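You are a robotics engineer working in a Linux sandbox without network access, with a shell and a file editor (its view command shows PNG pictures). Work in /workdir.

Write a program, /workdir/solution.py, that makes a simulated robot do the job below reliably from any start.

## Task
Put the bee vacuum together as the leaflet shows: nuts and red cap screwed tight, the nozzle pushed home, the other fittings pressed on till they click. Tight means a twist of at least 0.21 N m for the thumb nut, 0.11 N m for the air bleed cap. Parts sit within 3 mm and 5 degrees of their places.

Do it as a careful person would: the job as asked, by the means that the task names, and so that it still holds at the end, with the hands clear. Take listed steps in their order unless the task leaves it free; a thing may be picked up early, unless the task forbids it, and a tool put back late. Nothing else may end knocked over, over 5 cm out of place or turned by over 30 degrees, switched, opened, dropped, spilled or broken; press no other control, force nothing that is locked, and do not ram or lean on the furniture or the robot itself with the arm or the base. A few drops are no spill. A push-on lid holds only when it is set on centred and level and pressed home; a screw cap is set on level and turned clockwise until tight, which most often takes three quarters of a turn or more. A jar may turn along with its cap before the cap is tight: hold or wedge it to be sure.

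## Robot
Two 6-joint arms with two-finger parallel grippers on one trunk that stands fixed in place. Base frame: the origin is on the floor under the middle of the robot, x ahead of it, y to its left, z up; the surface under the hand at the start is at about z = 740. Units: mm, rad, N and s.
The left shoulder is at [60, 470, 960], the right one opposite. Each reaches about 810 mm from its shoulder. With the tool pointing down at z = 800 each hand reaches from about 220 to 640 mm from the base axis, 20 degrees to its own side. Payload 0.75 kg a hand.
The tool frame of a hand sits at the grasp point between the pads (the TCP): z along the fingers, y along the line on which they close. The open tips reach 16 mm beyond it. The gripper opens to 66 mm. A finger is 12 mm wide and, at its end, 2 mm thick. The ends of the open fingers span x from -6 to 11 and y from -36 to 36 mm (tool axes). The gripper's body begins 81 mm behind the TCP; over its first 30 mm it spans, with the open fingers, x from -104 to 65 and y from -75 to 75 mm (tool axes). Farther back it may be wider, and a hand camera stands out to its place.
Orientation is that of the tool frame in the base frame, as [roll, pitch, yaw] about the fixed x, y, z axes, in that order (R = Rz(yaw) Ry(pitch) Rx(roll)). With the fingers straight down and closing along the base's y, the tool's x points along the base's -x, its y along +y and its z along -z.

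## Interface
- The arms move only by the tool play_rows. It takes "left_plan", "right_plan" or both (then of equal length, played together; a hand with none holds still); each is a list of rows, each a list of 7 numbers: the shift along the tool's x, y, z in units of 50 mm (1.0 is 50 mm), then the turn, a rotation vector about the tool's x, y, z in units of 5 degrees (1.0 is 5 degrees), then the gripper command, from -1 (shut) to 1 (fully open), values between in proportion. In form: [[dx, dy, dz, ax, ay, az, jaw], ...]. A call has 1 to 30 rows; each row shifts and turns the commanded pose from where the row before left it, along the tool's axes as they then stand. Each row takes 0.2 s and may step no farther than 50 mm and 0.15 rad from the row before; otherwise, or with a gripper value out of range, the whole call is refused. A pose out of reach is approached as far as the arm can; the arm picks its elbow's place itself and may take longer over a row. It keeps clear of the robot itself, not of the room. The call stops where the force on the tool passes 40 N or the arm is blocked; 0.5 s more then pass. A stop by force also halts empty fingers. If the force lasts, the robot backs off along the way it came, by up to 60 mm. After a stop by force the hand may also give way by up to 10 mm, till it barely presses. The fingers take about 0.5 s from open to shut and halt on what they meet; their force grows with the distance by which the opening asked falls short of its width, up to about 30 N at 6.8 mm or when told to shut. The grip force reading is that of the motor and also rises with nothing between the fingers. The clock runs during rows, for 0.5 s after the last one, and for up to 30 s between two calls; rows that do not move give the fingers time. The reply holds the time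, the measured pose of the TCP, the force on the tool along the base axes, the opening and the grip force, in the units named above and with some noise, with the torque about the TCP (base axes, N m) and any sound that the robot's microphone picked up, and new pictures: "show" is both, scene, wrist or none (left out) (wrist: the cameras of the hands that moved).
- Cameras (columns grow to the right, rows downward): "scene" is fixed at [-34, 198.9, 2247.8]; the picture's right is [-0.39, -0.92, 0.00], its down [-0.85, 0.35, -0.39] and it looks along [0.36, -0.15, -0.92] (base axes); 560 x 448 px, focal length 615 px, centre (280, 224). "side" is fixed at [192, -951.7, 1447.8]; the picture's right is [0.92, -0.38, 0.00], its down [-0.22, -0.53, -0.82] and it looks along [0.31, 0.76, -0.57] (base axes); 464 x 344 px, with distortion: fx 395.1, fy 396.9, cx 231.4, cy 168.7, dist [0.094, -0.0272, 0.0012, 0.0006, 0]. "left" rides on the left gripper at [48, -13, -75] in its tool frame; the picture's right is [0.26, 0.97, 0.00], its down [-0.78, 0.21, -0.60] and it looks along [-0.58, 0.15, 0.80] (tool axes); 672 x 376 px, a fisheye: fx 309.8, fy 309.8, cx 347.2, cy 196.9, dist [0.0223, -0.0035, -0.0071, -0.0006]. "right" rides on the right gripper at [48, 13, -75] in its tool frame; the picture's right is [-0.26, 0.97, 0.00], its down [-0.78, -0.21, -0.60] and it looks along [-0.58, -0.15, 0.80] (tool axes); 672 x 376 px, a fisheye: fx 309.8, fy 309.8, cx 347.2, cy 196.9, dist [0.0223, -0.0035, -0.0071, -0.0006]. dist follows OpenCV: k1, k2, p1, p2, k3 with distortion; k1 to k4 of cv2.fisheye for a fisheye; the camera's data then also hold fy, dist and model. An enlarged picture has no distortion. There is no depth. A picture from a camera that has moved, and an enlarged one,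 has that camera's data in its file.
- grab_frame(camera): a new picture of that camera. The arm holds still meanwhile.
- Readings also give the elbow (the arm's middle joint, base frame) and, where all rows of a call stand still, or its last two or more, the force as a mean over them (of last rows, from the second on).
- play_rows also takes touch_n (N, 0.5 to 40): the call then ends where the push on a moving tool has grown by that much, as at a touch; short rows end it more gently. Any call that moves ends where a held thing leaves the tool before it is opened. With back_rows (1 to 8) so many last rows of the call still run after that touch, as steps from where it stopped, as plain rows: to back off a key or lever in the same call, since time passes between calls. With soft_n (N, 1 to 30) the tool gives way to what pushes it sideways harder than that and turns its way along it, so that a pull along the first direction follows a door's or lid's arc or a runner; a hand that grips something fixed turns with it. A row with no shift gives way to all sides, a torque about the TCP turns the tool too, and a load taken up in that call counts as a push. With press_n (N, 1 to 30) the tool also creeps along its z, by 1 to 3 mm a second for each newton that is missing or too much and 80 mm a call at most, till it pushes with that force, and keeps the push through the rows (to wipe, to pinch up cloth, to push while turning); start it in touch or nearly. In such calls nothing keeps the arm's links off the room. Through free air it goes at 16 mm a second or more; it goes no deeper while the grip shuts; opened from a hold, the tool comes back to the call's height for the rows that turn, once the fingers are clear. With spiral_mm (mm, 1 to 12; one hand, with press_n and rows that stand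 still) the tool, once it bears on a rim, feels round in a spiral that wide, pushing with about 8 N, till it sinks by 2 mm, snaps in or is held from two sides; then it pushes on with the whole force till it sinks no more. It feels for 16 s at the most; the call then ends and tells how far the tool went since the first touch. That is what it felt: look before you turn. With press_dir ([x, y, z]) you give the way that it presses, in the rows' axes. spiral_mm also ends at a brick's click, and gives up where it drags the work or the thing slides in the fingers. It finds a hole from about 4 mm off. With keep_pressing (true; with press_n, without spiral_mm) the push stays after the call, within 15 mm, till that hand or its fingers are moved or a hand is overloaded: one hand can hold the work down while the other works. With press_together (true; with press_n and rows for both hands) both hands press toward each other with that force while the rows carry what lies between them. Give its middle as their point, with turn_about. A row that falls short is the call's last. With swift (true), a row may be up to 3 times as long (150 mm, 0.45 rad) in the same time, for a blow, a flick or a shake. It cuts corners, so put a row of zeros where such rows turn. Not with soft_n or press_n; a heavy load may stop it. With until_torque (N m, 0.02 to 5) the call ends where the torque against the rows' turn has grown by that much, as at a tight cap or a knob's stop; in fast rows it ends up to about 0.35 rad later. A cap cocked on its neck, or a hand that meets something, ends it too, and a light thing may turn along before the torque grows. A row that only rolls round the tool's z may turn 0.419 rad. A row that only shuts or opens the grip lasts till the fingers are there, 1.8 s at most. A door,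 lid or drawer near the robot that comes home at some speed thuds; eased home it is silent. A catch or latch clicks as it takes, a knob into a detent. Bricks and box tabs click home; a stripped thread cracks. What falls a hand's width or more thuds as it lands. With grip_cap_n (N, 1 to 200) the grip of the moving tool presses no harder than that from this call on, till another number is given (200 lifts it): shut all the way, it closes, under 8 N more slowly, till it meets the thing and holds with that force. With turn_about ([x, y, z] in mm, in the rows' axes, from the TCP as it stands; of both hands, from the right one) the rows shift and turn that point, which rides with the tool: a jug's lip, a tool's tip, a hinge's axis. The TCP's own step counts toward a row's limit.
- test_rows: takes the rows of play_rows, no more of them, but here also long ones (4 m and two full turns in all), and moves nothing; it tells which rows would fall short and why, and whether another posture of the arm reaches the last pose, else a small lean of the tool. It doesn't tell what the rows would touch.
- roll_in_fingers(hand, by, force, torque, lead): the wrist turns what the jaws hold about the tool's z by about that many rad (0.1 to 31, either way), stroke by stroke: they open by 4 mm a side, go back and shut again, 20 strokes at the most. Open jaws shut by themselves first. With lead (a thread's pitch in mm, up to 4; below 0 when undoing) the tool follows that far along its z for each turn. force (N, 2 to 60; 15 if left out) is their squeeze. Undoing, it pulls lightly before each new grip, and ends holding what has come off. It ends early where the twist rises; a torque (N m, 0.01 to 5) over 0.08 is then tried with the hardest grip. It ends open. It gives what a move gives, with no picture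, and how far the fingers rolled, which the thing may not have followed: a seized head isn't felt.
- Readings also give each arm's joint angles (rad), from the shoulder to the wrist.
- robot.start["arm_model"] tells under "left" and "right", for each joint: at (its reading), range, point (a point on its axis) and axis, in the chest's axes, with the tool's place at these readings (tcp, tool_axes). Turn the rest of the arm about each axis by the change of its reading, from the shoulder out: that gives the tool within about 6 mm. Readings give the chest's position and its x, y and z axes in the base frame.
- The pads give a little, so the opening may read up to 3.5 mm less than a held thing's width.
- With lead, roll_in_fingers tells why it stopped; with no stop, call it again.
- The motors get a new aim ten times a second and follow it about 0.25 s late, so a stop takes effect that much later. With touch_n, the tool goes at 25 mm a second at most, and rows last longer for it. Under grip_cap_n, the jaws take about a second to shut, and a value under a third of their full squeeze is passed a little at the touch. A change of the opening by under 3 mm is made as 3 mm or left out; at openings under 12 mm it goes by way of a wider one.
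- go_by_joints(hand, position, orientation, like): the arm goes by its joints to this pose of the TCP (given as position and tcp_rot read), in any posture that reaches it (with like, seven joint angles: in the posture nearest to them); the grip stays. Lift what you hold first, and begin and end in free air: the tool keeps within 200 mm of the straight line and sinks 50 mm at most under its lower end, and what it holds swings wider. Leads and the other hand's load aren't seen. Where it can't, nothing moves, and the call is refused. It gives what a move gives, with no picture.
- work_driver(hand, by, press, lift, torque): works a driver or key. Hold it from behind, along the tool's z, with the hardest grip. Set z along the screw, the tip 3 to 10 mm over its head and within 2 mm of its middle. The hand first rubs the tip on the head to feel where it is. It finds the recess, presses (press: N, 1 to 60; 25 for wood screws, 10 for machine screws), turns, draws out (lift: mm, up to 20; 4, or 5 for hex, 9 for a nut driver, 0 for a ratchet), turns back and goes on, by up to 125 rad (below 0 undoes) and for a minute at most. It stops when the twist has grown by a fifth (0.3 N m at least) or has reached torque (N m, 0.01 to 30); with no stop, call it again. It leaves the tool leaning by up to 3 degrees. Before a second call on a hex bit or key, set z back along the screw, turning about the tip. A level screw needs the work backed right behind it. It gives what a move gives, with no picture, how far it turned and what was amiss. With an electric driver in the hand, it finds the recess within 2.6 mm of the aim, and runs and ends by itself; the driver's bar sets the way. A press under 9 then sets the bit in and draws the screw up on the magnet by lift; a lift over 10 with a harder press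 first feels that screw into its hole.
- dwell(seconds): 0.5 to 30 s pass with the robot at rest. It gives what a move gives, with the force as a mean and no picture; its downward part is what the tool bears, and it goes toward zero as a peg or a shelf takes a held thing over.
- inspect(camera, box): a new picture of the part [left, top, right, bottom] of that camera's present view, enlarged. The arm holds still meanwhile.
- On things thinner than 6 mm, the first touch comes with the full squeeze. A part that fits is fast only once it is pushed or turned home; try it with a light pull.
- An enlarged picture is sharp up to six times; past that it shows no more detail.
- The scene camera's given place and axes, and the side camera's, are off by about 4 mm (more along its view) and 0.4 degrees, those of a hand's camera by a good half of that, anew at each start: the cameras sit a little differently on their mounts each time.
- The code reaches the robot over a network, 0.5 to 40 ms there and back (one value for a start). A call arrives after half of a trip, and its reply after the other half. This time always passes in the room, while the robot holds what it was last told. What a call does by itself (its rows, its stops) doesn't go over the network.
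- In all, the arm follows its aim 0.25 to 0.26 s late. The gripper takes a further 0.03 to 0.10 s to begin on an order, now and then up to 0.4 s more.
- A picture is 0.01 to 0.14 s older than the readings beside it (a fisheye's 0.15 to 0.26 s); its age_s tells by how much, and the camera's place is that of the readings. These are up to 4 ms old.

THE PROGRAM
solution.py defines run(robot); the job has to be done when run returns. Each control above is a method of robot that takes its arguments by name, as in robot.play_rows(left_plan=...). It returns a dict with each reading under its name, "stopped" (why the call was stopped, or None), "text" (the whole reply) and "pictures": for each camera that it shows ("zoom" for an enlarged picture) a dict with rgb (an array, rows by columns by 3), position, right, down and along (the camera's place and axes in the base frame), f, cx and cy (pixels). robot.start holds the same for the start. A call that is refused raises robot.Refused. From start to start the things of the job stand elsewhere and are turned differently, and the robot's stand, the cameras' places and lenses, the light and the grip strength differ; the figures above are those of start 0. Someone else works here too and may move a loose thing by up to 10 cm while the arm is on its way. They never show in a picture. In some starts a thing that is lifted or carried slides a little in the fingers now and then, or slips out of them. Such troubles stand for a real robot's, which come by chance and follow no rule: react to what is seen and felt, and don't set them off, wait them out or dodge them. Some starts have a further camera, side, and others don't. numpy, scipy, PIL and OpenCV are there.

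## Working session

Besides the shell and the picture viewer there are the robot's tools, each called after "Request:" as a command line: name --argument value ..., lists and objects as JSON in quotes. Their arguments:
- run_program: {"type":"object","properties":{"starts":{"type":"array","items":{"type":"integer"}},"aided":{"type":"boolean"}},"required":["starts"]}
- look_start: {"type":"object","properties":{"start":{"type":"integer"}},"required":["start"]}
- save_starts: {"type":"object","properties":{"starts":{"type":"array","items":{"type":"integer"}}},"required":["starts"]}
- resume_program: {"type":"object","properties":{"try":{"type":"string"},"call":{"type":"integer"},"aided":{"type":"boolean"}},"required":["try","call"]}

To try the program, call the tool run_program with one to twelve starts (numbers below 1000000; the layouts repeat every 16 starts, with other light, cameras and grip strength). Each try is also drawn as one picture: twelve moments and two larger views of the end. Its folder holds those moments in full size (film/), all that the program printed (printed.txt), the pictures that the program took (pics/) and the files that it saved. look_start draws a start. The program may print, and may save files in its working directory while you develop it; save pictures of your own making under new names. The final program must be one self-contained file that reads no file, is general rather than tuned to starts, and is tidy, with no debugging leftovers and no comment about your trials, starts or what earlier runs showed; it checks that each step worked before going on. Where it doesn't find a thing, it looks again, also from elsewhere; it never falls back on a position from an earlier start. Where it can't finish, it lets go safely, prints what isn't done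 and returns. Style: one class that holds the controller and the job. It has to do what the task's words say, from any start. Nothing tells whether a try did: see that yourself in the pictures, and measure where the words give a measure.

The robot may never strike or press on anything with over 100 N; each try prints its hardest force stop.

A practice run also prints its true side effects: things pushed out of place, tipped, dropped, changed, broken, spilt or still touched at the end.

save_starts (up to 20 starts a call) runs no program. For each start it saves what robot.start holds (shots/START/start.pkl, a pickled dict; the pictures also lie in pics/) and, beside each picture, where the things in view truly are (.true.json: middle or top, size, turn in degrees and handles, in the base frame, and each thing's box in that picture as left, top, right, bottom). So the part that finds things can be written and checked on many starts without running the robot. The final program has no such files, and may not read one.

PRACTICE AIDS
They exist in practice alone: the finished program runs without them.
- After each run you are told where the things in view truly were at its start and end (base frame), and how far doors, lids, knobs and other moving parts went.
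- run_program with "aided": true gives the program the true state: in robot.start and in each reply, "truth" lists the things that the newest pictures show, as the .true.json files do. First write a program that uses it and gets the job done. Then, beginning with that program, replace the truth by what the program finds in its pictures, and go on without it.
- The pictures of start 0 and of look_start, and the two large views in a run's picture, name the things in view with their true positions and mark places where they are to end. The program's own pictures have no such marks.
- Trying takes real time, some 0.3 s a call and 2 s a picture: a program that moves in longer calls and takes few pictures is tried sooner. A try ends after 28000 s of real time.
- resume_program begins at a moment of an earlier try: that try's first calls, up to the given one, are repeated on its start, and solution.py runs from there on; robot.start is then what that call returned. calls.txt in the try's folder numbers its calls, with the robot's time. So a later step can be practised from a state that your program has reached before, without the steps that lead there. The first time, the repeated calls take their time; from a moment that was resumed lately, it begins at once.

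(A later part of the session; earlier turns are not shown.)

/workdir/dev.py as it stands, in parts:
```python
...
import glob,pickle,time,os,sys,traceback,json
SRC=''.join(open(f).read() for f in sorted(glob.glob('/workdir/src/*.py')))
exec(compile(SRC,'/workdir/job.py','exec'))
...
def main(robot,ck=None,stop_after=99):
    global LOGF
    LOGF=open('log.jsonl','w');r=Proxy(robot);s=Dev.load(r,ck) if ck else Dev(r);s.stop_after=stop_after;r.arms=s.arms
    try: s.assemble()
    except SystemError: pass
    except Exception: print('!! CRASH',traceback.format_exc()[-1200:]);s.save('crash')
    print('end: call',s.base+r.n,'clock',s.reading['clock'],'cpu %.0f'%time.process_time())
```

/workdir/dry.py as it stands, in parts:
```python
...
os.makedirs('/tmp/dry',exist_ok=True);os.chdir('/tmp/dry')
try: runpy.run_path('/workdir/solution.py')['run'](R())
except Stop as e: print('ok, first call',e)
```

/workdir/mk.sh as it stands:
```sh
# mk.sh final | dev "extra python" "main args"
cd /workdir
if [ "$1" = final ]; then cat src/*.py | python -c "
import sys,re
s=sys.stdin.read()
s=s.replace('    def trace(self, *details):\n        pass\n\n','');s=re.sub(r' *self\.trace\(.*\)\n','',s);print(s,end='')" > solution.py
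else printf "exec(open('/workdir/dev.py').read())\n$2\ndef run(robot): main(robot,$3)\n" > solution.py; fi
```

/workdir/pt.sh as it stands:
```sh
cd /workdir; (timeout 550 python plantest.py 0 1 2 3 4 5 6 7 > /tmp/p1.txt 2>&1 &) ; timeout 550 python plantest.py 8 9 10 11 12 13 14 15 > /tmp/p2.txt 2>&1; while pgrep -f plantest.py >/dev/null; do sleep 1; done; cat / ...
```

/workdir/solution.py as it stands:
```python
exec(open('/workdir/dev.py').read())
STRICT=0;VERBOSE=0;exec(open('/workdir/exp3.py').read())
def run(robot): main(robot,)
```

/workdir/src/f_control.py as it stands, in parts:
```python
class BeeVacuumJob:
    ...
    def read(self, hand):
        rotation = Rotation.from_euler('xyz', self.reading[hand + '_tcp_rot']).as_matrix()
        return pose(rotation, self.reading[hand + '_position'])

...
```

```bash
cd /workdir; bash pt.sh | cut -c1-260
```

```text
0 23s [L34 cage>337,-152] caeR0 capL24 rigL0 pullr pleR34 nutL0 nutL0 nutL0 capL0 firL0 [R0 motor>284,-70] morL12 [L50 battery>554,319] bayL0 [R0 muffler>280,-59] murL0 [R7 elbow>543,-484] elwR47/40 noeR7/24
1 31s [R44 cage>377,-727] caeR0 [L12 cage top>317,-97] capR0 rigR0 [L0 filter>437,352] [L0 nut>521,406] [L0 nut>551,241] pullr pleR34 nutL0 nutL0 nutL0 [L34 cap>552,302] capL0 firL0 [R0 motor>294,-75] morL12 bayR34 [R12 muffler>290,-64] murL0 [R7 elbow>554,-59
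2 12s caeL24 capL12 rigL0 pulll pleR34 nutL0 nutL0 [L12 nut>566,466] nutL0 capL0 firL0 [L50 motor>549,314] morL0 bayR34 [R0 muffler>290,-64] murL0 [R7 elbow>554,-336] elwR47/40 noeR7/24
3 25s [R44 cage>567,-372] caeR0 [L24 cage top>327,-117] capR0 rigR0 [L0 cap>562,387] [L0 nut>486,386] [L0 nut>546,251] [L0 nut>456,281] pullr pleR34 nutL0 nutL0 nutL0 capL0 firL0 [R0 motor>304,-80] morL12 bayR34 [R24 muffler>300,-69] murL12 [R8 elbow>559,-632]
4 29s [L44 cage>562,-47] caeR24 [L0 ring>671,391] [L0 nut>436,471] pullr capL0 rigL0 pleR34 nutL0 nutL0 [R44 nut>301,-53] nutL0 capL0 firL0 [R24 motor>314,-85] morL12 bayR34 [R0 muffler>310,-29] murL0 [R7 elbow>568,-542] elwR47/40 noeR7/24
5 14s caeL0 capL0 rigL0 [L0 nut>461,381] pulll pleR34 nutL0 nutL0 [L12 nut>551,321] nutL0 capL0 firL0 morL24 bayR34 [R0 muffler>320,-29] murL0 [R23 elbow>502,-287] elwR47/40 noeR7/24
6 29s caeL24 capL24 rigL0 [R0 nut>261,-63] pulll [R0 plate>312,-267] pleR34 nutL0 nutL0 nutL0 capL0 firL0 [R0 motor>259,-5] morL0 [R12 battery>304,-35] bayL0 [R0 muffler>270,-9] murL0 [R37 elbow>451,-432] elwR47/40 noeR0/24
7 22s [L12 cage>427,12] caeR0 [L24 cage top>427,12] capR12 rigR12 [L0 nut>451,441] pullr pleR34 nutL0 nutL0 nutL0 capL0 firL0 [R12 motor>269,-10] morL0 [R24 battery>314,-40] bayL0 [R12 muffler>325,-29] murL0 [R38 elbow>511,-529] elwR47/40 noeR0/24
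8 18s [R56 cage>592,-462] caeR0 [L12 cage top>322,-57] capR12 rigR0 [L0 filter>472,377] [L12 cap>557,252] pullr pleR34 nutL0 nutL0 nutL0 capL0 firL0 morL34 bayR34 [R0 muffler>295,-69] murL12 [R22 elbow>560,-570] elwR47/40 noeR7/24
9 9s caeL0 capL12 rigL0 pulll pleL34 nutL0 nutL0 nutL0 capL0 firL0 morL24 bayL12 [R0 muffler>315,-39] murL0 [R1 elbow>433,-116] [R23 elbow>511,-284] elwR39/32 noeR7/24
10 23s [L34 cage>272,-162] caeR0 capL24 rigL0 pulll pleR34 nutL0 nutL0 nutL0 capL0 firL12 [R0 motor>264,-5] morL0 [R24 battery>309,-35] bayL0 [R0 muffler>320,-39] murL0 [R8 elbow>511,-490] elwR47/40 noeR0/24
11 10s [L44 cage>587,502] caeL0 capL0 rigL0 pulll pleR34 nutL0 nutL0 [L12 nut>551,316] nutL0 capL0 firL0 morL34 bayR34 [R12 muffler>290,-64] murL0 [R8 elbow>552,-385] elwR47/40 noeR7/24
12 24s [L34 cage>262,12] caeR0 capL24 rigL0 pulll pleR34 nutL0 nutL0 nutL0 capL0 firL0 [R24 motor>314,-40] morL0 [R12 battery>314,-40] bayL0 [R0 muffler>235,-29] murL0 [R32 elbow>500,-484] elwR47/40 noeR0/24
13 16s [L34 cage>287,-172] caeR0 capL24 rigL0 [L0 nut>566,436] pulll pleR34 nutL0 nutL0 nutL0 capL0 firL0 [R24 motor>324,-45] morL0 bayR34 [R0 muffler>320,-34] murL0 [R23 elbow>518,-487] elwR39/31 noeR0/24
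14 17s [L34 cage>367,-172] caeR0 [L44 cage top>367,-172] capR12 rigR24 [L24 nut>451,451] pullr pleR34 nutL0 nutL0 nutL0 capL0 firL0 [R44 motor>344,-45] morL12 bayR34 [R12 muffler>340,-94] murL12 [R7 elbow>605,-535] elwR47/40 noeR7/24
15 24s [L50 cage>322,-212] caeR0 [L0 ring>581,391] [L0 filter>442,462] [L0 nut>451,396] [L12 nut>526,231] pullr capL12 rigL0 pleR34 nutL0 nutL0 nutL0 capL0 firL0 morL24 bayR34 [R24 muffler>340,-44] murL0 [R37 elbow>557,-540] elwR47/40 noeR7/24
```

```bash
cd /workdir; cat >> mk.sh <<'EOF'
if [ "$1" = solo ]; then python - <<'PY'
import glob
src=''.join(open(f).read() for f in sorted(glob.glob('/workdir/src/*.py')))
d=open('/workdir/dev.py').read().replace("SRC=''.join(open(f).read() for f in sorted(glob.glob('/workdir/src/*.py')))","SRC="+repr(src))
open('/workdir/solution.py','w').write(d+"\ndef run(robot): main(robot)\n")
PY
fi
EOF
bash mk.sh solo; python -c "import solution; print(solution.WATCH, solution.STRICT, solution.VERBOSE)"
```

```text
4320 0 0
```

Request:
run_program --starts '[32,33,34,35,37,38,39,40,41,42,44,45]'

```text
start 32: the program ran to its end; ended at 716 s after 365 calls; force stops 0; side effects: none; picture: runs/077_start32/film.png
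truly, at the start (base frame, mm): vacuum can middle [457.0, -60.0, 808.0], turned -169.0 degrees; mesh catch cage middle [682.0, 127.0, 790.0], turned 149.0 degrees; seal ring middle [367.0, 169.0, 744.0], turned -90.0 degrees; vacuum top plate middle [383.0, -322.0, 753.0], turned -87.0 degrees; fan filter middle [457.0, 312.0, 749.0], turned 53.0 degrees; suction nozzle middle [450.0, -484.0, 765.0], turned -90.0 degrees; catch cage top middle [644.0, 307.0, 751.0], turned 71.0 degrees; thumb nut middle [388.0, 314.0, 748.0], turned 174.0 degrees; thumb nut middle [397.0, 400.0, 748.0], turned 158.0 degrees; thumb nut middle [439.0, 467.0, 748.0], turned 8.0 degrees; air bleed cap middle [302.0, 358.0, 748.0], turned 124.0 degrees; fan motor middle [556.0, -244.0, 777.0], turned -42.0 degrees; exhaust muffler middle [572.0, -363.0, 753.0], turned -143.0 degrees; battery pack middle [627.0, 3.0, 765.0], turned 91.0 degrees; inlet elbow middle [656.0, -545.0, 761.0], turned -68.0 degrees
truly, at the end (base frame, mm): vacuum can middle [457.0, -62.0, 808.0], turned -170.0 degrees; mesh catch cage middle [455.0, -49.0, 796.0], turned -171.0 degrees; seal ring middle [459.0, -54.0, 863.0], turned -165.0 degrees; vacuum top plate middle [383.0, -322.0, 753.0], turned -87.0 degrees; fan filter middle [457.0, 312.0, 749.0], turned 53.0 degrees; suction nozzle middle [450.0, -484.0, 765.0], turned -90.0 degrees; catch cage top middle [455.0, -49.0, 851.0], turned 34.0 degrees; thumb nut middle [388.0, 314.0, 748.0], turned 174.0 degrees; thumb nut middle [397.0, 400.0, 748.0], turned 158.0 degrees; thumb nut middle [439.0, 467.0, 748.0], turned 8.0 degrees; air bleed cap middle [302.0, 358.0, 748.0], turned 124.0 degrees; fan motor middle [556.0, -244.0, 777.0], turned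 -42.0 degrees; exhaust muffler middle [572.0, -363.0, 753.0], turned -143.0 degrees; battery pack middle [627.0, 3.0, 765.0], turned 91.0 degrees; inlet elbow middle [656.0, -545.0, 761.0], turned -68.0 degrees
# 0 finding the parts: call 2 clock 2 cpu 0 ov0
# 1 calibrating the arms: call 16 clock 18 cpu 9 ov0
# 2 cage: call 48 clock 124 cpu 20 ov12
 shift cage left to [ 349. -158.]
 take cage left at [680. 128. 740.] lean 0 tilt 34 merit 4.7 call 48
   width 1.2 grasp off [-0.3  0.9  0.4 -0.1  0.1 -0. ]
 take cage right at [ 349. -158.  740.] lean 0 tilt 0 merit 5.3 call 76
   width 2.0 grasp off [ 2.1 -0.7 -0.1 -0.5 -0.1  0.6]
   inserted, short -0.3 clicks 0
   measured cage (array([0.42, 0.31, 5.  ]), 'lean 0.4')
# 3 cage top: call 127 clock 251 cpu 27 ov29
 take cage top left at [642. 308. 740.] lean 0 tilt 24 merit 5.4 call 127
   width 28.4 grasp off [ 0.9 -0.1  0.9 -0.3  0.5  0.4]
  [160 play_rows] heard: snap
   inserted, short -1.1 clicks 1
   measured cage top (array([ 0.41, -0.05, 99.77]), 'lean 0.2')
# 4 ring: call 165 clock 305 cpu 30 ov39
 take ring left at [362. 171. 740.] lean 0 tilt 0 merit 4.3 call 167
   width 5.5 grasp off [-2.5  0.4 -2.1  0.6 -0.   0.1]
   inserted, short -0.4 clicks 1
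   measured ring (array([  2.59,  -2.66, 110.47]), 'lean 4.3')
!! call 203 ov50 put_on the ring does not sit in its seat
Trying again, since the ring does not sit in its seat.
# 4 ring: call 218 clock 379 cpu 35 ov50
 take ring right at [449. -44. 851.] lean 4 tilt 4 merit 4.9 call 221
!! call 225 ov53 put_on>fetch>take>take>lay_hold>approach>expect the ring is not where it was seen
Trying again, since the ring is not where it was seen.
Trying again, since the ring cannot be found.
Trying again, since the ring cannot be found.
Trying again, since the ring cannot be found.
Giving up, since the ring cannot be found. Not done: ring, placing the can, plate, nut 1, nut 2, nut 3, tightening nut 1, tightening nut 2, tightening nut 3, checking nut 1, checking nut 2, checking nut 3, cap, tightening the cap, filter, motor, battery, muffler, elbow, nozzle.
end: call 365 clock 716.1 cpu 70

start 33: the program ran to its end; ended at 2029 s after 1291 calls; force stops 0; side effects: none; picture: runs/077_start33/film.png
truly, at the start (base frame, mm): vacuum can middle [468.0, -159.0, 808.0], turned -88.0 degrees; mesh catch cage middle [671.0, -68.0, 790.0], turned 48.0 degrees; seal ring middle [368.0, 62.0, 744.0], turned -93.0 degrees; vacuum top plate middle [383.0, -423.0, 753.0], turned 77.0 degrees; fan filter middle [300.0, 205.0, 749.0], turned 29.0 degrees; suction nozzle middle [450.0, -584.0, 765.0], turned -90.0 degrees; catch cage top middle [583.0, 240.0, 751.0], turned 173.0 degrees; thumb nut middle [427.0, 193.0, 748.0], turned 115.0 degrees; thumb nut middle [385.0, 272.0, 748.0], turned 22.0 degrees; thumb nut middle [357.0, 336.0, 748.0], turned 75.0 degrees; air bleed cap middle [666.0, 136.0, 748.0], turned -65.0 degrees; fan motor middle [575.0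, -411.0, 777.0], turned 168.0 degrees; exhaust muffler middle [657.0, -499.0, 753.0], turned -7.0 degrees; battery pack middle [605.0, -671.0, 765.0], turned 29.0 degrees; inlet elbow middle [588.0, -316.0, 761.0], turned 117.0 degrees
truly, at the end (base frame, mm): vacuum can middle [374.0, 139.0, 808.0], turned -58.0 degrees; mesh catch cage middle [362.0, 131.0, 796.0], turned -136.0 degrees; seal ring middle [362.0, 133.0, 859.0], turned -117.0 degrees; vacuum top plate middle [374.0, 139.0, 876.0], turned -59.0 degrees; fan filter middle [361.0, 181.0, 878.0], turned 28.0 degrees; suction nozzle middle [446.0, -586.0, 765.0], turned -89.0 degrees; catch cage top middle [362.0, 131.0, 851.0], turned -139.0 degrees; thumb nut middle [383.0, 36.0, 877.0], turned -125.0 degrees; thumb nut middle [286.0, 193.0, 877.0], turned 139.0 degrees; thumb nut middle [447.0, 184.0, 877.0], turned 140.0 degrees; air bleed cap middle [314.0, 102.0, 877.0], turned -39.0 degrees; fan motor middle [361.0, 182.0, 907.0], turned -72.0 degrees; exhaust muffler middle [361.0, 182.0, 947.0], turned 79.0 degrees; battery pack middle [406.0, 100.0, 894.0], turned 120.0 degrees; inlet elbow middle [530.0, -581.0, 784.0], turned -92.0 degrees; bee vacuum leaflet middle [821.0, -440.0, 873.0], turned -85.0 degrees
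sp off [-0.9 -0.   0.4  0.2  0.2  0.8]
 take motor left at [304. -22. 740.] lean 0 tilt 0 merit 5.8 call 1037
   width 52.8 grasp off [-0.9  0.1 -0.6  0.   0.3 -0.3]
  [1074 play_rows] heard: snap
   inserted, short -0.7 clicks 2
   measured motor (array([-44.26,  23.73, 130.43]), 'lean 0.3')
# 20 battery: call 1079 clock 1674 cpu 91 ov238
 take battery right at [ 608. -675.  740.] lean 0 tilt 34 merit 3.9 call 1079
   width 29.3 grasp off [ 0.6  0.3 -1.7  1.3  1.8  0.7]
  [1108 play_rows] heard: snap
   inserted, short 1.6 clicks 3
   measured battery (array([ 48.46,  18.77, 131.24]), 'lean 0.4')
# 21 muffler: call 1113 clock 1724 cpu 92 ov248
 shift muffler right to [297. -74.]
 take muffler right at [ 661. -500.  740.] lean 0 tilt 12 merit 5.7 call 1113
   width 43.3 grasp off [-0.1  0.1  0.3  0.  -0.1 -0.2]
 take muffler left at [298. -73. 740.] lean 0 tilt 12 merit 5.5 call 1138
   width 43.7 grasp off [ 0.3 -0.1  0.2 -0.1 -0.1  0.6]
  [1168 play_rows] heard: snap
   inserted, short -0.7 clicks 4
   measured muffler (array([-43.98,  23.43, 193.9 ]), 'lean 0.3')
# 22 elbow: call 1173 clock 1818 cpu 97 ov262
 shift elbow right to [ 562. -587.]
 take elbow right at [ 552. -335.  755.] lean 39 tilt 6 merit 5.2 call 1176
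   width 26.8 grasp off [-0.2  0.2 -0.3  0.5  0.5 -0.6]
   inserted, short 11.5 clicks 4
 take elbow right at [ 561. -587.  748.] lean 7 tilt 47 merit 2.5 call 1202
!! call 1205 ov273 put_on>fetch>take>take>lay_hold>approach>expect the elbow is not where it was seen
Trying again, since the elbow is not where it was seen.
# 22 elbow: call 1223 clock 1919 cpu 109 ov273
 shift elbow right to [ 561. -587.]
 take elbow right at [ 446. -463.  762.] lean 98 tilt 27 merit 2.2 call 1225
  [1234 play_rows] stopped in row 6 (right hand): the held thing left the tool; the commanded pose is now the measured one
!! call 1235 ov276 put_on>fetch>shift>shift>take>take>glide>follow>follow the right arm was stopped: stopped in row 6 (right hand): the held thing left the tool; the commanded pose is now the measured one
Trying again, since the right arm was stopped: stopped in row 6 (right hand): the held thing left the tool; the commanded pose is now the measured one.
# 22 elbow: call 1252 clock 1969 cpu 117 ov276
 shift elbow right to [ 562. -583.]
 take elbow right at [ 437. -465.  762.] lean 98 tilt 27 merit 1.1 call 1254
   width 27.7 grasp off [ 1.6 -1.1  1.7 -5.  -2.   5.7]
   inserted, short 1.7 clicks 4
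!! WATCHDOG
end: call 1291 clock 2029.3 cpu 119

start 34: the program ran to its end; ended at 1791 s after 1228 calls; force stops 0; side effects: none; picture: runs/077_start34/film.png
truly, at the start (base frame, mm): vacuum can middle [484.0, 67.0, 808.0], turned -91.0 degrees; mesh catch cage middle [711.0, 279.0, 790.0], turned -89.0 degrees; seal ring middle [378.0, 313.0, 744.0], turned -82.0 degrees; vacuum top plate middle [403.0, -174.0, 753.0], turned -86.0 degrees; fan filter middle [436.0, 494.0, 749.0], turned 36.0 degrees; suction nozzle middle [450.0, -334.0, 765.0], turned -90.0 degrees; catch cage top middle [567.0, 405.0, 751.0], turned -101.0 degrees; thumb nut middle [563.0, 496.0, 748.0], turned 87.0 degrees; thumb nut middle [672.0, 461.0, 748.0], turned -142.0 degrees; thumb nut middle [545.0, 247.0, 748.0], turned -80.0 degrees; air bleed cap middle [379.0, 626.0, 748.0], turned 18.0 degrees; fan motor middle [658.0, 6.0, 777.0], turned -77.0 degrees; exhaust muffler middle [426.0, -436.0, 753.0], turned -81.0 degrees; battery pack middle [556.0, -247.0, 765.0], turned -176.0 degrees; inlet elbow middle [316.0, -424.0, 761.0], turned -89.0 degrees
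truly, at the end (base frame, mm): vacuum can middle [375.0, 142.0, 808.0], turned -59.0 degrees; mesh catch cage middle [364.0, 135.0, 796.0], turned -71.0 degrees; seal ring middle [363.0, 134.0, 859.0], turned -81.0 degrees; vacuum top plate middle [375.0, 143.0, 876.0], turned -59.0 degrees; fan filter middle [361.0, 186.0, 878.0], turned -9.0 degrees; suction nozzle middle [282.0, 84.0, 922.0], turned -56.0 degrees; catch cage top middle [364.0, 135.0, 851.0], turned -113.0 degrees; thumb nut middle [447.0, 186.0, 877.0], turned -168.0 degrees; thumb nut middle [383.0, 39.0, 877.0], turned -106.0 degrees; thumb nut middle [287.0, 196.0, 877.0], turned 14.0 degrees; air bleed cap middle [315.0, 106.0, 877.0], turned 93.0 degrees; fan motor middle [361.0, 186.0, 907.0], turned -164.0 degrees; exhaust muffler middle [361.0, 186.0, 947.0], turned 7.0 degrees; battery pack middle [407.0, 104.0, 895.0], turned 122.0 degrees; inlet elbow middle [340.0, 121.0, 903.0], turned -58.0 degrees; honeycomb pack middle [400.0, -860.0, 753.0], turned -86.0 degrees
ed filter (array([-46.35,  22.59, 134.23]), 'lean 0.4')
# 19 motor: call 829 clock 1227 cpu 58 ov192
 shift motor left to [546. 319.]
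 take motor left at [658.   7. 740.] lean 0 tilt 50 merit 0.6 call 829
   width 50.8 grasp off [ 2.7  0.2 -0.  -0.   0.4  0.1]
 take motor left at [548. 319. 740.] lean 0 tilt 0 merit 6.2 call 856
   width 52.6 grasp off [-0.6  0.1 -1.3  0.1  0.5 -0.1]
  [888 play_rows] heard: snap
   inserted, short 0.6 clicks 2
   measured motor (array([-44.55,  23.65, 131.68]), 'lean 0.3')
# 20 battery: call 893 clock 1310 cpu 61 ov206
 take battery right at [ 557. -246.  740.] lean 0 tilt 34 merit 3.7 call 893
   width 29.3 grasp off [ 0.5 -0.4 -0.2 -1.1  1.4 -0. ]
  [932 play_rows] heard: snap
   inserted, short 1.3 clicks 3
   measured battery (array([ 48.91,  20.53, 130.72]), 'lean 1.2')
# 21 muffler: call 937 clock 1367 cpu 62 ov216
 shift muffler right to [301. -75.]
 take muffler right at [ 429. -435.  740.] lean 0 tilt 0 merit 6.1 call 937
   width 43.6 grasp off [-0.5  0.1  0.4 -0.1 -0.  -0.1]
 take muffler left at [302. -73. 740.] lean 0 tilt 12 merit 5.5 call 967
   width 43.4 grasp off [-0.7 -0.1  0.1 -0.2 -0.1  0.4]
  [997 play_rows] heard: snap
   inserted, short 0.2 clicks 4
   measured muffler (array([-44.  ,  23.74, 193.79]), 'lean 0.2')
# 22 elbow: call 1002 clock 1465 cpu 69 ov230
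 shift elbow right to [ 562. -334.]
 take elbow right at [ 362. -425.  751.] lean 36 tilt 9 merit 5.5 call 1005
   width 26.6 grasp off [ 0.4  0.1  0.6 -0.6 -0.  -1.3]
   inserted, short -1.0 clicks 4
 take elbow right at [ 559. -335.  748.] lean 7 tilt 47 merit 2.7 call 1045
   width 26.9 grasp off [-1.5  1.  -2.7  3.9  7.4 -4.3]
   inserted, short 2.7 clicks 4
   measured elbow (array([  0.87,  -6.36, 127.94]), 'lean 1.7')
!! call 1108 ov252 put_on the elbow does not sit in its seat
Trying again, since the elbow does not sit in its seat.
# 22 elbow: call 1124 clock 1636 cpu 78 ov252
 take elbow left at [356. 130. 866.] lean 2 tilt 33 merit 2.4 call 1127
   width 26.8 grasp off [-1.1  0.5 -1.8  1.5  3.5 -3. ]
  [1160 play_rows] heard: snap
   inserted, short -3.5 clicks 5
   measured elbow (array([ -0.01,   0.02, 128.77]), 'lean 0.4')
# 23 nozzle: call 1165 clock 1692 cpu 81 ov263
 take nozzle right at [ 497. -333.  765.] lean 90 tilt 7 merit 5.1 call 1165
   width 32.8 grasp off [ 0.4  0.1  1.2  0.2 -0.5  0.2]
   measured nozzle (array([  0.17, -50.96, 183.94]), 'lean 93.6')
The bee vacuum is put together.
end: call 1228 clock 1791.5 cpu 82

start 35: the program ran to its end; ended at 2117 s after 1376 calls; force stops 0; side effects: none; picture: runs/077_start35/film.png
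truly, at the start (base frame, mm): vacuum can middle [483.0, -210.0, 808.0], turned -90.0 degrees; mesh catch cage middle [626.0, -27.0, 790.0], turned -9.0 degrees; seal ring middle [409.0, 13.0, 744.0], turned -96.0 degrees; vacuum top plate middle [378.0, -470.0, 753.0], turned 93.0 degrees; fan filter middle [426.0, 331.0, 749.0], turned 5.0 degrees; suction nozzle middle [450.0, -634.0, 765.0], turned -90.0 degrees; catch cage top middle [582.0, 177.0, 751.0], turned 160.0 degrees; thumb nut middle [409.0, 184.0, 748.0], turned 47.0 degrees; thumb nut middle [321.0, 214.0, 748.0], turned -138.0 degrees; thumb nut middle [307.0, 272.0, 748.0], turned -3.0 degrees; air bleed cap middle [479.0, 174.0, 748.0], turned 9.0 degrees; fan motor middle [314.0, -644.0, 777.0], turned -18.0 degrees; exhaust muffler middle [655.0, -177.0, 753.0], turned 57.0 degrees; battery pack middle [412.0, -764.0, 765.0], turned 144.0 degrees; inlet elbow middle [628.0, -546.0, 761.0], turned 101.0 degrees; bee vacuum leaflet middle [807.0, -500.0, 873.0], turned -89.0 degrees
truly, at the end (base frame, mm): vacuum can middle [368.0, 138.0, 808.0], turned -66.0 degrees; mesh catch cage middle [356.0, 133.0, 796.0], turned 114.0 degrees; seal ring middle [357.0, 134.0, 859.0], turned -100.0 degrees; vacuum top plate middle [369.0, 139.0, 876.0], turned -66.0 degrees; fan filter middle [361.0, 183.0, 878.0], turned -16.0 degrees; suction nozzle middle [447.0, -636.0, 765.0], turned -90.0 degrees; catch cage top middle [356.0, 133.0, 851.0], turned 31.0 degrees; thumb nut middle [363.0, 35.0, 877.0], turned 166.0 degrees; thumb nut middle [288.0, 203.0, 877.0], turned 5.0 degrees; thumb nut middle [446.0, 173.0, 877.0], turned 72.0 degrees; air bleed cap middle [305.0, 110.0, 877.0], turned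 143.0 degrees; fan motor middle [361.0, 183.0, 907.0], turned 83.0 degrees; exhaust muffler middle [361.0, 183.0, 947.0], turned 125.0 degrees; battery pack middle [395.0, 97.0, 894.0], turned 113.0 degrees; inlet elbow middle [529.0, -400.0, 757.0], turned -24.0 degrees; bee vacuum leaflet middle [807.0, -500.0, 873.0], turned -89.0 degrees
ow right to [ 566. -637.]
 take elbow right at [ 591. -556.  752.] lean 37 tilt 8 merit 5.2 call 1095
   width 26.7 grasp off [-0.7  0.1  1.   0.6  0.2 -0.3]
   inserted, short 12.2 clicks 4
 take elbow right at [ 560. -640.  748.] lean 7 tilt 47 merit 2.3 call 1138
!! call 1141 ov257 put_on>fetch>take>take>lay_hold>approach>expect the elbow is not where it was seen
Trying again, since the elbow is not where it was seen.
# 22 elbow: call 1159 clock 1780 cpu 97 ov257
 shift elbow right to [ 560. -639.]
 take elbow right at [ 521. -601.  762.] lean 98 tilt 23 merit 3.0 call 1161
   width 27.3 grasp off [-0.7 -0.2 -2.5 -1.1 -4.5 -5.2]
!! call 1173 ov262 put_on>fetch>shift>shift>set_down>carry_to the elbow has slid too far in the fingers
Trying again, since the elbow has slid too far in the fingers.
# 22 elbow: call 1202 clock 1850 cpu 100 ov263
 shift elbow right to [ 561. -636.]
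 take elbow right at [ 521. -601.  762.] lean 98 tilt 23 merit 2.5 call 1205
   width 27.3 grasp off [-0.7 -0.2 -1.7 -1.3 -3.5 -5. ]
   inserted, short 6.5 clicks 4
 take elbow right at [ 561. -636.  749.] lean 7 tilt 47 merit 0.6 call 1241
!! call 1245 ov274 put_on>fetch>take>take>lay_hold>approach>expect the elbow is not where it was seen
Trying again, since the elbow is not where it was seen.
# 22 elbow: call 1262 clock 1959 cpu 111 ov274
 shift elbow right to [ 561. -636.]
 take elbow right at [ 541. -624.  763.] lean 97 tilt 22 merit 2.9 call 1264
   ?? REPLAN [ 538.26 -622.92  773.42]
 shift elbow right to [ 543. -440.]
 take elbow right at [ 538. -623.  773.] lean 110 tilt 11 merit 5.6 call 1266
   width 27.3 grasp off [-1.6  0.1 -0.5 -0.6 -0.1 -4.8]
 shift elbow right to [ 543. -440.]
 take elbow right at [ 543. -439.  773.] lean 110 tilt 11 merit 5.6 call 1287
   width 27.3 grasp off [-1.7  0.4  1.4  0.6  1.  -5.9]
 shift elbow right to [ 543. -440.]
 take elbow right at [ 543. -440.  773.] lean 110 tilt 11 merit 5.6 call 1308
   width 27.0 grasp off [-2.1  0.4  1.   1.1  0.7 -4.5]
 shift elbow right to [ 543. -440.]
 take elbow right at [ 543. -439.  773.] lean 110 tilt 11 merit 5.6 call 1334
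   width 27.3 grasp off [-2.   0.3  0.6  0.3  0.2 -4.4]
 shift elbow right to [ 543. -440.]
 take elbow right at [ 543. -439.  773.] lean 110 tilt 11 merit 5.6 call 1354
   width 27.3 grasp off [-1.5  0.4 -0.1  0.5  0.2 -5.9]
 shift elbow right to [ 543. -440.]
 take elbow right at [ 542. -439.  773.] lean 110 tilt 11 merit 5.6 call 1375
!! WATCHDOG
end: call 1376 clock 2117.1 cpu 121

start 37: the program ran to its end; ended at 1797 s after 1173 calls; force stops 0; side effects: none; picture: runs/077_start37/film.png
truly, at the start (base frame, mm): vacuum can middle [441.0, 139.0, 808.0], turned -89.0 degrees; mesh catch cage middle [489.0, 317.0, 790.0], turned -89.0 degrees; seal ring middle [326.0, 364.0, 744.0], turned -3.0 degrees; vacuum top plate middle [404.0, -108.0, 753.0], turned 6.0 degrees; fan filter middle [395.0, 588.0, 749.0], turned -158.0 degrees; suction nozzle middle [400.0, -284.0, 765.0], turned -90.0 degrees; catch cage top middle [638.0, 438.0, 751.0], turned -59.0 degrees; thumb nut middle [440.0, 513.0, 748.0], turned 3.0 degrees; thumb nut middle [615.0, 224.0, 748.0], turned 99.0 degrees; thumb nut middle [242.0, 170.0, 748.0], turned -84.0 degrees; air bleed cap middle [531.0, 672.0, 748.0], turned -39.0 degrees; fan motor middle [638.0, 118.0, 777.0], turned 76.0 degrees; exhaust muffler middle [427.0, -416.0, 753.0], turned 130.0 degrees; battery pack middle [573.0, -90.0, 765.0], turned 178.0 degrees; inlet elbow middle [557.0, -377.0, 761.0], turned 55.0 degrees; bee vacuum leaflet middle [758.0, -155.0, 873.0], turned -80.0 degrees
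truly, at the end (base frame, mm): vacuum can middle [374.0, 148.0, 808.0], turned -57.0 degrees; mesh catch cage middle [362.0, 140.0, 796.0], turned -64.0 degrees; seal ring middle [363.0, 140.0, 859.0], turned 36.0 degrees; vacuum top plate middle [375.0, 149.0, 876.0], turned -57.0 degrees; fan filter middle [360.0, 191.0, 878.0], turned 132.0 degrees; suction nozzle middle [282.0, 90.0, 922.0], turned -56.0 degrees; catch cage top middle [362.0, 140.0, 851.0], turned -71.0 degrees; thumb nut middle [445.0, 194.0, 877.0], turned 53.0 degrees; thumb nut middle [385.0, 45.0, 877.0], turned -121.0 degrees; thumb nut middle [285.0, 199.0, 877.0], turned 115.0 degrees; air bleed cap middle [316.0, 111.0, 877.0], turned 37.0 degrees; fan motor middle [359.0, 192.0, 907.0], turned 62.0 degrees; exhaust muffler middle [359.0, 192.0, 947.0], turned 82.0 degrees; battery pack middle [407.0, 111.0, 894.0], turned 122.0 degrees; inlet elbow middle [340.0, 126.0, 903.0], turned -57.0 degrees; honeycomb pack middle [350.0, -810.0, 753.0], turned -86.0 degrees
740.] lean 0 tilt 0 merit 5.5 call 757
   width 27.5 grasp off [-0.5  0.  -0.5  0.2 -0.2 -0.5]
# 17 tightening the cap: call 800 clock 1251 cpu 61 ov181
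  [831 play_rows] stopped in row 8 (left hand): the torque grew by the amount asked; the commanded pose is now the measured one
   measured cap (array([  0.12, -57.  , 128.58]), 'lean 0.2')
# 18 filter: call 847 clock 1313 cpu 62 ov189
 take filter left at [400. 588. 740.] lean 0 tilt 0 merit 4.6 call 847
   width 37.1 grasp off [ 0.2 -0.   1.3  0.  -0.1  0.1]
   inserted, short 0.1 clicks 1
   measured filter (array([-43.41,  23.76, 128.62]), 'lean 0.4')
# 19 motor: call 890 clock 1366 cpu 65 ov199
 take motor left at [645. 117. 740.] lean 0 tilt 34 merit 4.8 call 890
   width 52.7 grasp off [0.7 0.1 0.4 0.4 0.4 0.1]
  [922 play_rows] heard: snap
   inserted, short 0.7 clicks 2
   measured motor (array([-44.11,  23.91, 129.35]), 'lean 0.1')
# 20 battery: call 927 clock 1412 cpu 67 ov209
 take battery right at [580. -93. 740.] lean 0 tilt 34 merit 2.7 call 927
   width 29.2 grasp off [ 0.7 -0.5 -0.  -0.5 -0.3  0.9]
  [956 play_rows] heard: snap
   inserted, short 5.6 clicks 3
   measured battery (array([ 48.45,  18.45, 130.68]), 'lean 1.6')
# 21 muffler: call 961 clock 1461 cpu 68 ov219
 shift muffler right to [329. -31.]
 take muffler right at [ 433. -419.  740.] lean 0 tilt 0 merit 5.5 call 961
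   width 43.5 grasp off [-0.7  0.   0.8 -0.3 -0.8  0.3]
 take muffler left at [328. -32. 740.] lean 0 tilt 0 merit 5.9 call 989
   width 43.9 grasp off [ 1.2 -0.   1.3  0.2  0.2  0.1]
  [1019 play_rows] heard: snap
   inserted, short 0.8 clicks 4
   measured muffler (array([-43.97,  23.83, 194.15]), 'lean 0.2')
# 22 elbow: call 1024 clock 1560 cpu 73 ov233
 shift elbow right to [ 516. -288.]
 take elbow right at [ 528. -355.  752.] lean 36 tilt 6 merit 5.2 call 1027
   width 26.9 grasp off [ 0.4  0.2 -1.8  0.9  1.7 -0.4]
   inserted, short 0.1 clicks 4
 take elbow right at [ 513. -287.  748.] lean 7 tilt 47 merit 2.7 call 1064
   width 26.9 grasp off [-0.9 -0.1 -2.5  0.   3.3 -0.3]
  [1105 play_rows] heard: snap
   inserted, short 0.1 clicks 5
   measured elbow (array([  0.07,  -0.21, 129.35]), 'lean 0.2')
# 23 nozzle: call 1110 clock 1700 cpu 79 ov253
 take nozzle right at [ 451. -287.  765.] lean 90 tilt 7 merit 5.0 call 1110
   width 32.6 grasp off [-0.1  0.  -0.3 -0.1 -0.7 -0.1]
   measured nozzle (array([ -0.6 , -50.68, 183.8 ]), 'lean 94.0')
The bee vacuum is put together.
end: call 1173 clock 1797.1 cpu 80

start 38: the program ran to its end; ended at 1873 s after 1240 calls; force stops 0; side effects: none; picture: runs/077_start38/film.png
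truly, at the start (base frame, mm): vacuum can middle [472.0, 0.0, 808.0], turned 92.0 degrees; mesh catch cage middle [429.0, 201.0, 790.0], turned -70.0 degrees; seal ring middle [255.0, 203.0, 744.0], turned -172.0 degrees; vacuum top plate middle [291.0, -288.0, 753.0], turned -89.0 degrees; fan filter middle [307.0, 335.0, 749.0], turned -96.0 degrees; suction nozzle middle [350.0, -434.0, 765.0], turned -90.0 degrees; catch cage top middle [574.0, 350.0, 751.0], turned 57.0 degrees; thumb nut middle [292.0, -5.0, 748.0], turned 57.0 degrees; thumb nut middle [369.0, 402.0, 748.0], turned 30.0 degrees; thumb nut middle [365.0, 352.0, 748.0], turned 97.0 degrees; air bleed cap middle [432.0, 411.0, 748.0], turned 140.0 degrees; fan motor middle [473.0, -287.0, 777.0], turned -133.0 degrees; exhaust muffler middle [461.0, -199.0, 753.0], turned -5.0 degrees; battery pack middle [553.0, -339.0, 765.0], turned -65.0 degrees; inlet elbow middle [476.0, -566.0, 761.0], turned -46.0 degrees; bee vacuum leaflet middle [730.0, -237.0, 873.0], turned -85.0 degrees
truly, at the end (base frame, mm): vacuum can middle [372.0, 136.0, 808.0], turned -58.0 degrees; mesh catch cage middle [361.0, 129.0, 796.0], turned 122.0 degrees; seal ring middle [359.0, 129.0, 859.0], turned -77.0 degrees; vacuum top plate middle [372.0, 136.0, 876.0], turned -58.0 degrees; fan filter middle [358.0, 179.0, 878.0], turned -116.0 degrees; suction nozzle middle [279.0, 78.0, 922.0], turned -63.0 degrees; catch cage top middle [361.0, 129.0, 851.0], turned -127.0 degrees; thumb nut middle [382.0, 33.0, 877.0], turned -168.0 degrees; thumb nut middle [444.0, 181.0, 877.0], turned -174.0 degrees; thumb nut middle [284.0, 189.0, 877.0], turned 129.0 degrees; air bleed cap middle [312.0, 98.0, 877.0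], turned -105.0 degrees; fan motor middle [358.0, 179.0, 907.0], turned -22.0 degrees; exhaust muffler middle [358.0, 179.0, 947.0], turned 68.0 degrees; battery pack middle [404.0, 98.0, 894.0], turned 122.0 degrees; inlet elbow middle [337.0, 114.0, 903.0], turned -58.0 degrees; honeycomb pack middle [300.0, -960.0, 753.0], turned -86.0 degrees
hort 0.8 clicks 2
   measured motor (array([-44.41,  23.81, 130.92]), 'lean 0.3')
# 20 battery: call 951 clock 1414 cpu 73 ov214
 shift battery right to [301. -33.]
 take battery right at [ 554. -338.  740.] lean 0 tilt 12 merit 5.7 call 951
   width 29.4 grasp off [-0.2 -0.2 -1.3 -0.3 -1.  -0.5]
 take battery left at [302. -32. 740.] lean 0 tilt 0 merit 5.6 call 978
   width 29.4 grasp off [-1.4  0.5 -0.2  0.1  0.8 -0.3]
  [1004 play_rows] heard: snap
   inserted, short 1.9 clicks 3
   measured battery (array([ 49.73,  20.06, 131.07]), 'lean 0.6')
# 21 muffler: call 1009 clock 1513 cpu 81 ov228
 shift muffler right to [266.  -8.]
 take muffler right at [ 461. -198.  740.] lean 0 tilt 12 merit 5.3 call 1009
   width 43.8 grasp off [-0.6  0.1  1.3 -0.  -0.2 -0.3]
 take muffler left at [268.  -4. 740.] lean 0 tilt 0 merit 5.3 call 1033
   width 43.8 grasp off [ 0.1  0.   0.9 -0.2 -0.   0. ]
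  [1062 play_rows] heard: snap
   inserted, short 0.1 clicks 4
   measured muffler (array([-44.1 ,  23.67, 193.98]), 'lean 0.2')
# 22 elbow: call 1067 clock 1606 cpu 87 ov242
 shift elbow right to [ 462. -433.]
 take elbow right at [ 509. -532.  754.] lean 38 tilt 38 merit 5.3 call 1070
   width 26.9 grasp off [ 1.6  0.3  0.5  1.1 -0.4 -0.2]
   inserted, short 0.1 clicks 4
 take elbow right at [ 460. -435.  748.] lean 7 tilt 47 merit 3.1 call 1112
   width 26.9 grasp off [-2.7  0.2 -3.   1.2  5.5 -0.7]
  [1146 play_rows] heard: snap
   inserted, short 0.8 clicks 5
   measured elbow (array([ -1.2 ,   0.51, 129.19]), 'lean 1.0')
# 23 nozzle: call 1151 clock 1742 cpu 93 ov262
 take nozzle right at [ 397. -432.  765.] lean 90 tilt 0 merit 5.3 call 1151
   width 32.6 grasp off [ 0.2  0.1 -0.3  0.3 -0.4  0.1]
  [1163 play_rows] stopped in row 8 (right hand): the held thing left the tool; the commanded pose is now the measured one
!! call 1164 ov265 push_nozzle_on>carry_to>travel>follow>follow the right arm was stopped: stopped in row 8 (right hand): the held thing left the tool; the commanded pose is now the measured one
Trying again, since the right arm was stopped: stopped in row 8 (right hand): the held thing left the tool; the commanded pose is now the measured one.
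# 23 nozzle: call 1181 clock 1793 cpu 96 ov265
 take nozzle right at [ 399. -435.  766.] lean 90 tilt 0 merit 5.3 call 1181
   width 32.3 grasp off [ 0.8  0.   0.6  0.2 -0.   0.3]
   measured nozzle (array([ -0.54, -50.47, 183.71]), 'lean 93.4')
The bee vacuum is put together.
end: call 1240 clock 1873.1 cpu 97

start 39: the program ran to its end; ended at 1920 s after 1252 calls; force stops 0; side effects: none; picture: runs/077_start39/film.png
truly, at the start (base frame, mm): vacuum can middle [387.0, -129.0, 808.0], turned -86.0 degrees; mesh catch cage middle [519.0, 62.0, 790.0], turned -98.0 degrees; seal ring middle [329.0, 141.0, 744.0], turned -86.0 degrees; vacuum top plate middle [334.0, -382.0, 753.0], turned -91.0 degrees; fan filter middle [303.0, 422.0, 749.0], turned 35.0 degrees; suction nozzle middle [400.0, -534.0, 765.0], turned -90.0 degrees; catch cage top middle [647.0, 229.0, 751.0], turned -21.0 degrees; thumb nut middle [345.0, 316.0, 748.0], turned -141.0 degrees; thumb nut middle [399.0, 261.0, 748.0], turned 79.0 degrees; thumb nut middle [501.0, 362.0, 748.0], turned -95.0 degrees; air bleed cap middle [370.0, 381.0, 748.0], turned -101.0 degrees; fan motor middle [568.0, -144.0, 777.0], turned -136.0 degrees; exhaust muffler middle [574.0, -251.0, 753.0], turned 120.0 degrees; battery pack middle [648.0, -222.0, 765.0], turned 15.0 degrees; inlet elbow middle [617.0, -601.0, 761.0], turned -23.0 degrees
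truly, at the end (base frame, mm): vacuum can middle [376.0, 139.0, 808.0], turned -65.0 degrees; mesh catch cage middle [363.0, 133.0, 796.0], turned -145.0 degrees; seal ring middle [362.0, 134.0, 859.0], turned -155.0 degrees; vacuum top plate middle [376.0, 140.0, 876.0], turned -65.0 degrees; fan filter middle [367.0, 185.0, 878.0], turned -1.0 degrees; suction nozzle middle [277.0, 93.0, 922.0], turned -63.0 degrees; catch cage top middle [363.0, 133.0, 851.0], turned -147.0 degrees; thumb nut middle [452.0, 175.0, 877.0], turned -6.0 degrees; thumb nut middle [373.0, 36.0, 877.0], turned -157.0 degrees; thumb nut middle [294.0, 202.0, 877.0], turned -45.0 degrees; air bleed cap middle [312.0, 110.0, 877.0], turned 20.0 degrees; fan motor middle [366.0, 184.0, 907.0], turned -49.0 degrees; exhaust muffler middle [366.0, 184.0, 947.0], turned 143.0 degrees; battery pack middle [403.0, 98.0, 894.0], turned 115.0 degrees; inlet elbow middle [338.0, 122.0, 903.0], turned -65.0 degrees
 filter: call 869 clock 1357 cpu 75 ov190
 take filter left at [304. 420. 740.] lean 0 tilt 0 merit 4.3 call 869
   width 37.3 grasp off [-0.4 -0.1  0.5  0.  -0.1  0.1]
   inserted, short -0.4 clicks 1
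   measured filter (array([-44.3 ,  24.47, 128.78]), 'lean 0.1')
# 19 motor: call 905 clock 1401 cpu 77 ov200
 shift motor right to [311. -34.]
 take motor right at [ 568. -145.  740.] lean 0 tilt 12 merit 5.8 call 905
   width 52.7 grasp off [-0.3  0.  -0.1  0.   0.1 -0.3]
 take motor left at [312. -32. 740.] lean 0 tilt 0 merit 5.9 call 926
   width 52.7 grasp off [ 0.   0.1  0.1  0.4  0.2 -0.2]
  [959 play_rows] heard: snap
   inserted, short -0.5 clicks 2
   measured motor (array([-44.31,  23.67, 130.42]), 'lean 0.2')
# 20 battery: call 964 clock 1492 cpu 83 ov214
 shift battery right to [311. -34.]
 take battery right at [ 649. -224.  740.] lean 0 tilt 24 merit 5.0 call 964
   width 45.4 grasp off [-0.9 -0.1  1.4 -0.4  1.9 -0.4]
 take battery left at [312. -32. 740.] lean 0 tilt 0 merit 5.0 call 988
   width 45.4 grasp off [-1.4  0.1  1.3 -0.2  0.7  0.1]
  [1021 play_rows] heard: snap
   inserted, short 1.0 clicks 3
   measured battery (array([ 49.32,  19.95, 130.96]), 'lean 0.5')
# 21 muffler: call 1026 clock 1586 cpu 88 ov228
 shift muffler right to [306. -54.]
 take muffler right at [ 574. -253.  740.] lean 0 tilt 0 merit 6.0 call 1026
   width 44.0 grasp off [ 0.8  0.1 -0.  -0.   0.   0.5]
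 take muffler left at [308. -51. 740.] lean 0 tilt 0 merit 5.8 call 1051
   width 43.3 grasp off [ 1.  -0.   0.7 -0.   0.   0. ]
  [1086 play_rows] heard: snap
   inserted, short 1.2 clicks 4
   measured muffler (array([-44.09,  23.63, 193.79]), 'lean 0.3')
# 22 elbow: call 1091 clock 1683 cpu 93 ov242
 shift elbow right to [ 510. -536.]
 take elbow right at [ 634. -562.  753.] lean 37 tilt 37 merit 5.3 call 1094
   width 26.9 grasp off [ 0.3  0.3 -0.6  1.  -0.2 -0.1]
   inserted, short -1.7 clicks 4
 take elbow right at [ 508. -536.  748.] lean 7 tilt 47 merit 2.6 call 1142
   width 26.8 grasp off [-1.5 -0.1 -2.2 -1.9  5.9  0. ]
  [1178 play_rows] heard: snap
   inserted, short -0.3 clicks 5
   measured elbow (array([ -0.36,  -1.77, 131.49]), 'lean 2.9')
# 23 nozzle: call 1183 clock 1817 cpu 98 ov260
 take nozzle right at [ 445. -535.  765.] lean 90 tilt 0 merit 5.2 call 1183
   width 32.8 grasp off [ 0.2  0.1  0.9  0.3 -0.9  0.1]
   measured nozzle (array([ -0.89, -50.52, 183.91]), 'lean 93.7')
The bee vacuum is put together.
end: call 1252 clock 1920.2 cpu 100

start 40: the program ran to its end; ended at 1913 s after 1204 calls; force stops 0; side effects: none; picture: runs/077_start40/film.png
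truly, at the start (base frame, mm): vacuum can middle [465.0, -160.0, 808.0], turned -87.0 degrees; mesh catch cage middle [689.0, -37.0, 790.0], turned -8.0 degrees; seal ring middle [387.0, 74.0, 744.0], turned -92.0 degrees; vacuum top plate middle [412.0, -395.0, 753.0], turned 3.0 degrees; fan filter middle [384.0, 215.0, 749.0], turned 120.0 degrees; suction nozzle middle [450.0, -584.0, 765.0], turned -90.0 degrees; catch cage top middle [571.0, 206.0, 751.0], turned -107.0 degrees; thumb nut middle [476.0, 266.0, 748.0], turned 93.0 degrees; thumb nut middle [373.0, 340.0, 748.0], turned 153.0 degrees; thumb nut middle [598.0, 380.0, 748.0], turned 34.0 degrees; air bleed cap middle [540.0, 96.0, 748.0], turned -154.0 degrees; fan motor middle [311.0, -198.0, 777.0], turned 152.0 degrees; exhaust muffler middle [631.0, -364.0, 753.0], turned -10.0 degrees; battery pack middle [357.0, -550.0, 765.0], turned -168.0 degrees; inlet elbow middle [476.0, -694.0, 761.0], turned 102.0 degrees
truly, at the end (base frame, mm): vacuum can middle [368.0, 142.0, 808.0], turned -57.0 degrees; mesh catch cage middle [355.0, 133.0, 796.0], turned 120.0 degrees; seal ring middle [357.0, 135.0, 859.0], turned -136.0 degrees; vacuum top plate middle [368.0, 142.0, 876.0], turned -57.0 degrees; fan filter middle [354.0, 184.0, 878.0], turned 119.0 degrees; suction nozzle middle [276.0, 82.0, 922.0], turned -55.0 degrees; catch cage top middle [355.0, 133.0, 851.0], turned -60.0 degrees; thumb nut middle [279.0, 194.0, 877.0], turned 149.0 degrees; thumb nut middle [439.0, 188.0, 877.0], turned -62.0 degrees; thumb nut middle [378.0, 39.0, 877.0], turned 68.0 degrees; air bleed cap middle [309.0, 104.0, 877.0], turned 3.0 degrees; fan motor middle [353.0, 185.0, 907.0], turned -123.0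 degrees; exhaust muffler middle [353.0, 185.0, 947.0], turned 109.0 degrees; battery pack middle [400.0, 104.0, 894.0], turned 123.0 degrees; inlet elbow middle [333.0, 119.0, 903.0], turned -57.0 degrees
0.5]
   inserted, short -0.5 clicks 1
   measured filter (array([-43.83,  24.24, 128.8 ]), 'lean 0.1')
# 19 motor: call 884 clock 1399 cpu 83 ov199
 shift motor right to [310. -36.]
 take motor right at [ 316. -200.  740.] lean 0 tilt 0 merit 6.1 call 884
   width 52.4 grasp off [-0.4 -0.2  0.1 -0.7  0.1  0.7]
 take motor left at [310. -36. 740.] lean 0 tilt 0 merit 6.0 call 903
   width 52.4 grasp off [ 0.8 -0.   0.6 -0.4  0.   0.5]
  [934 play_rows] heard: snap
   inserted, short 0.3 clicks 2
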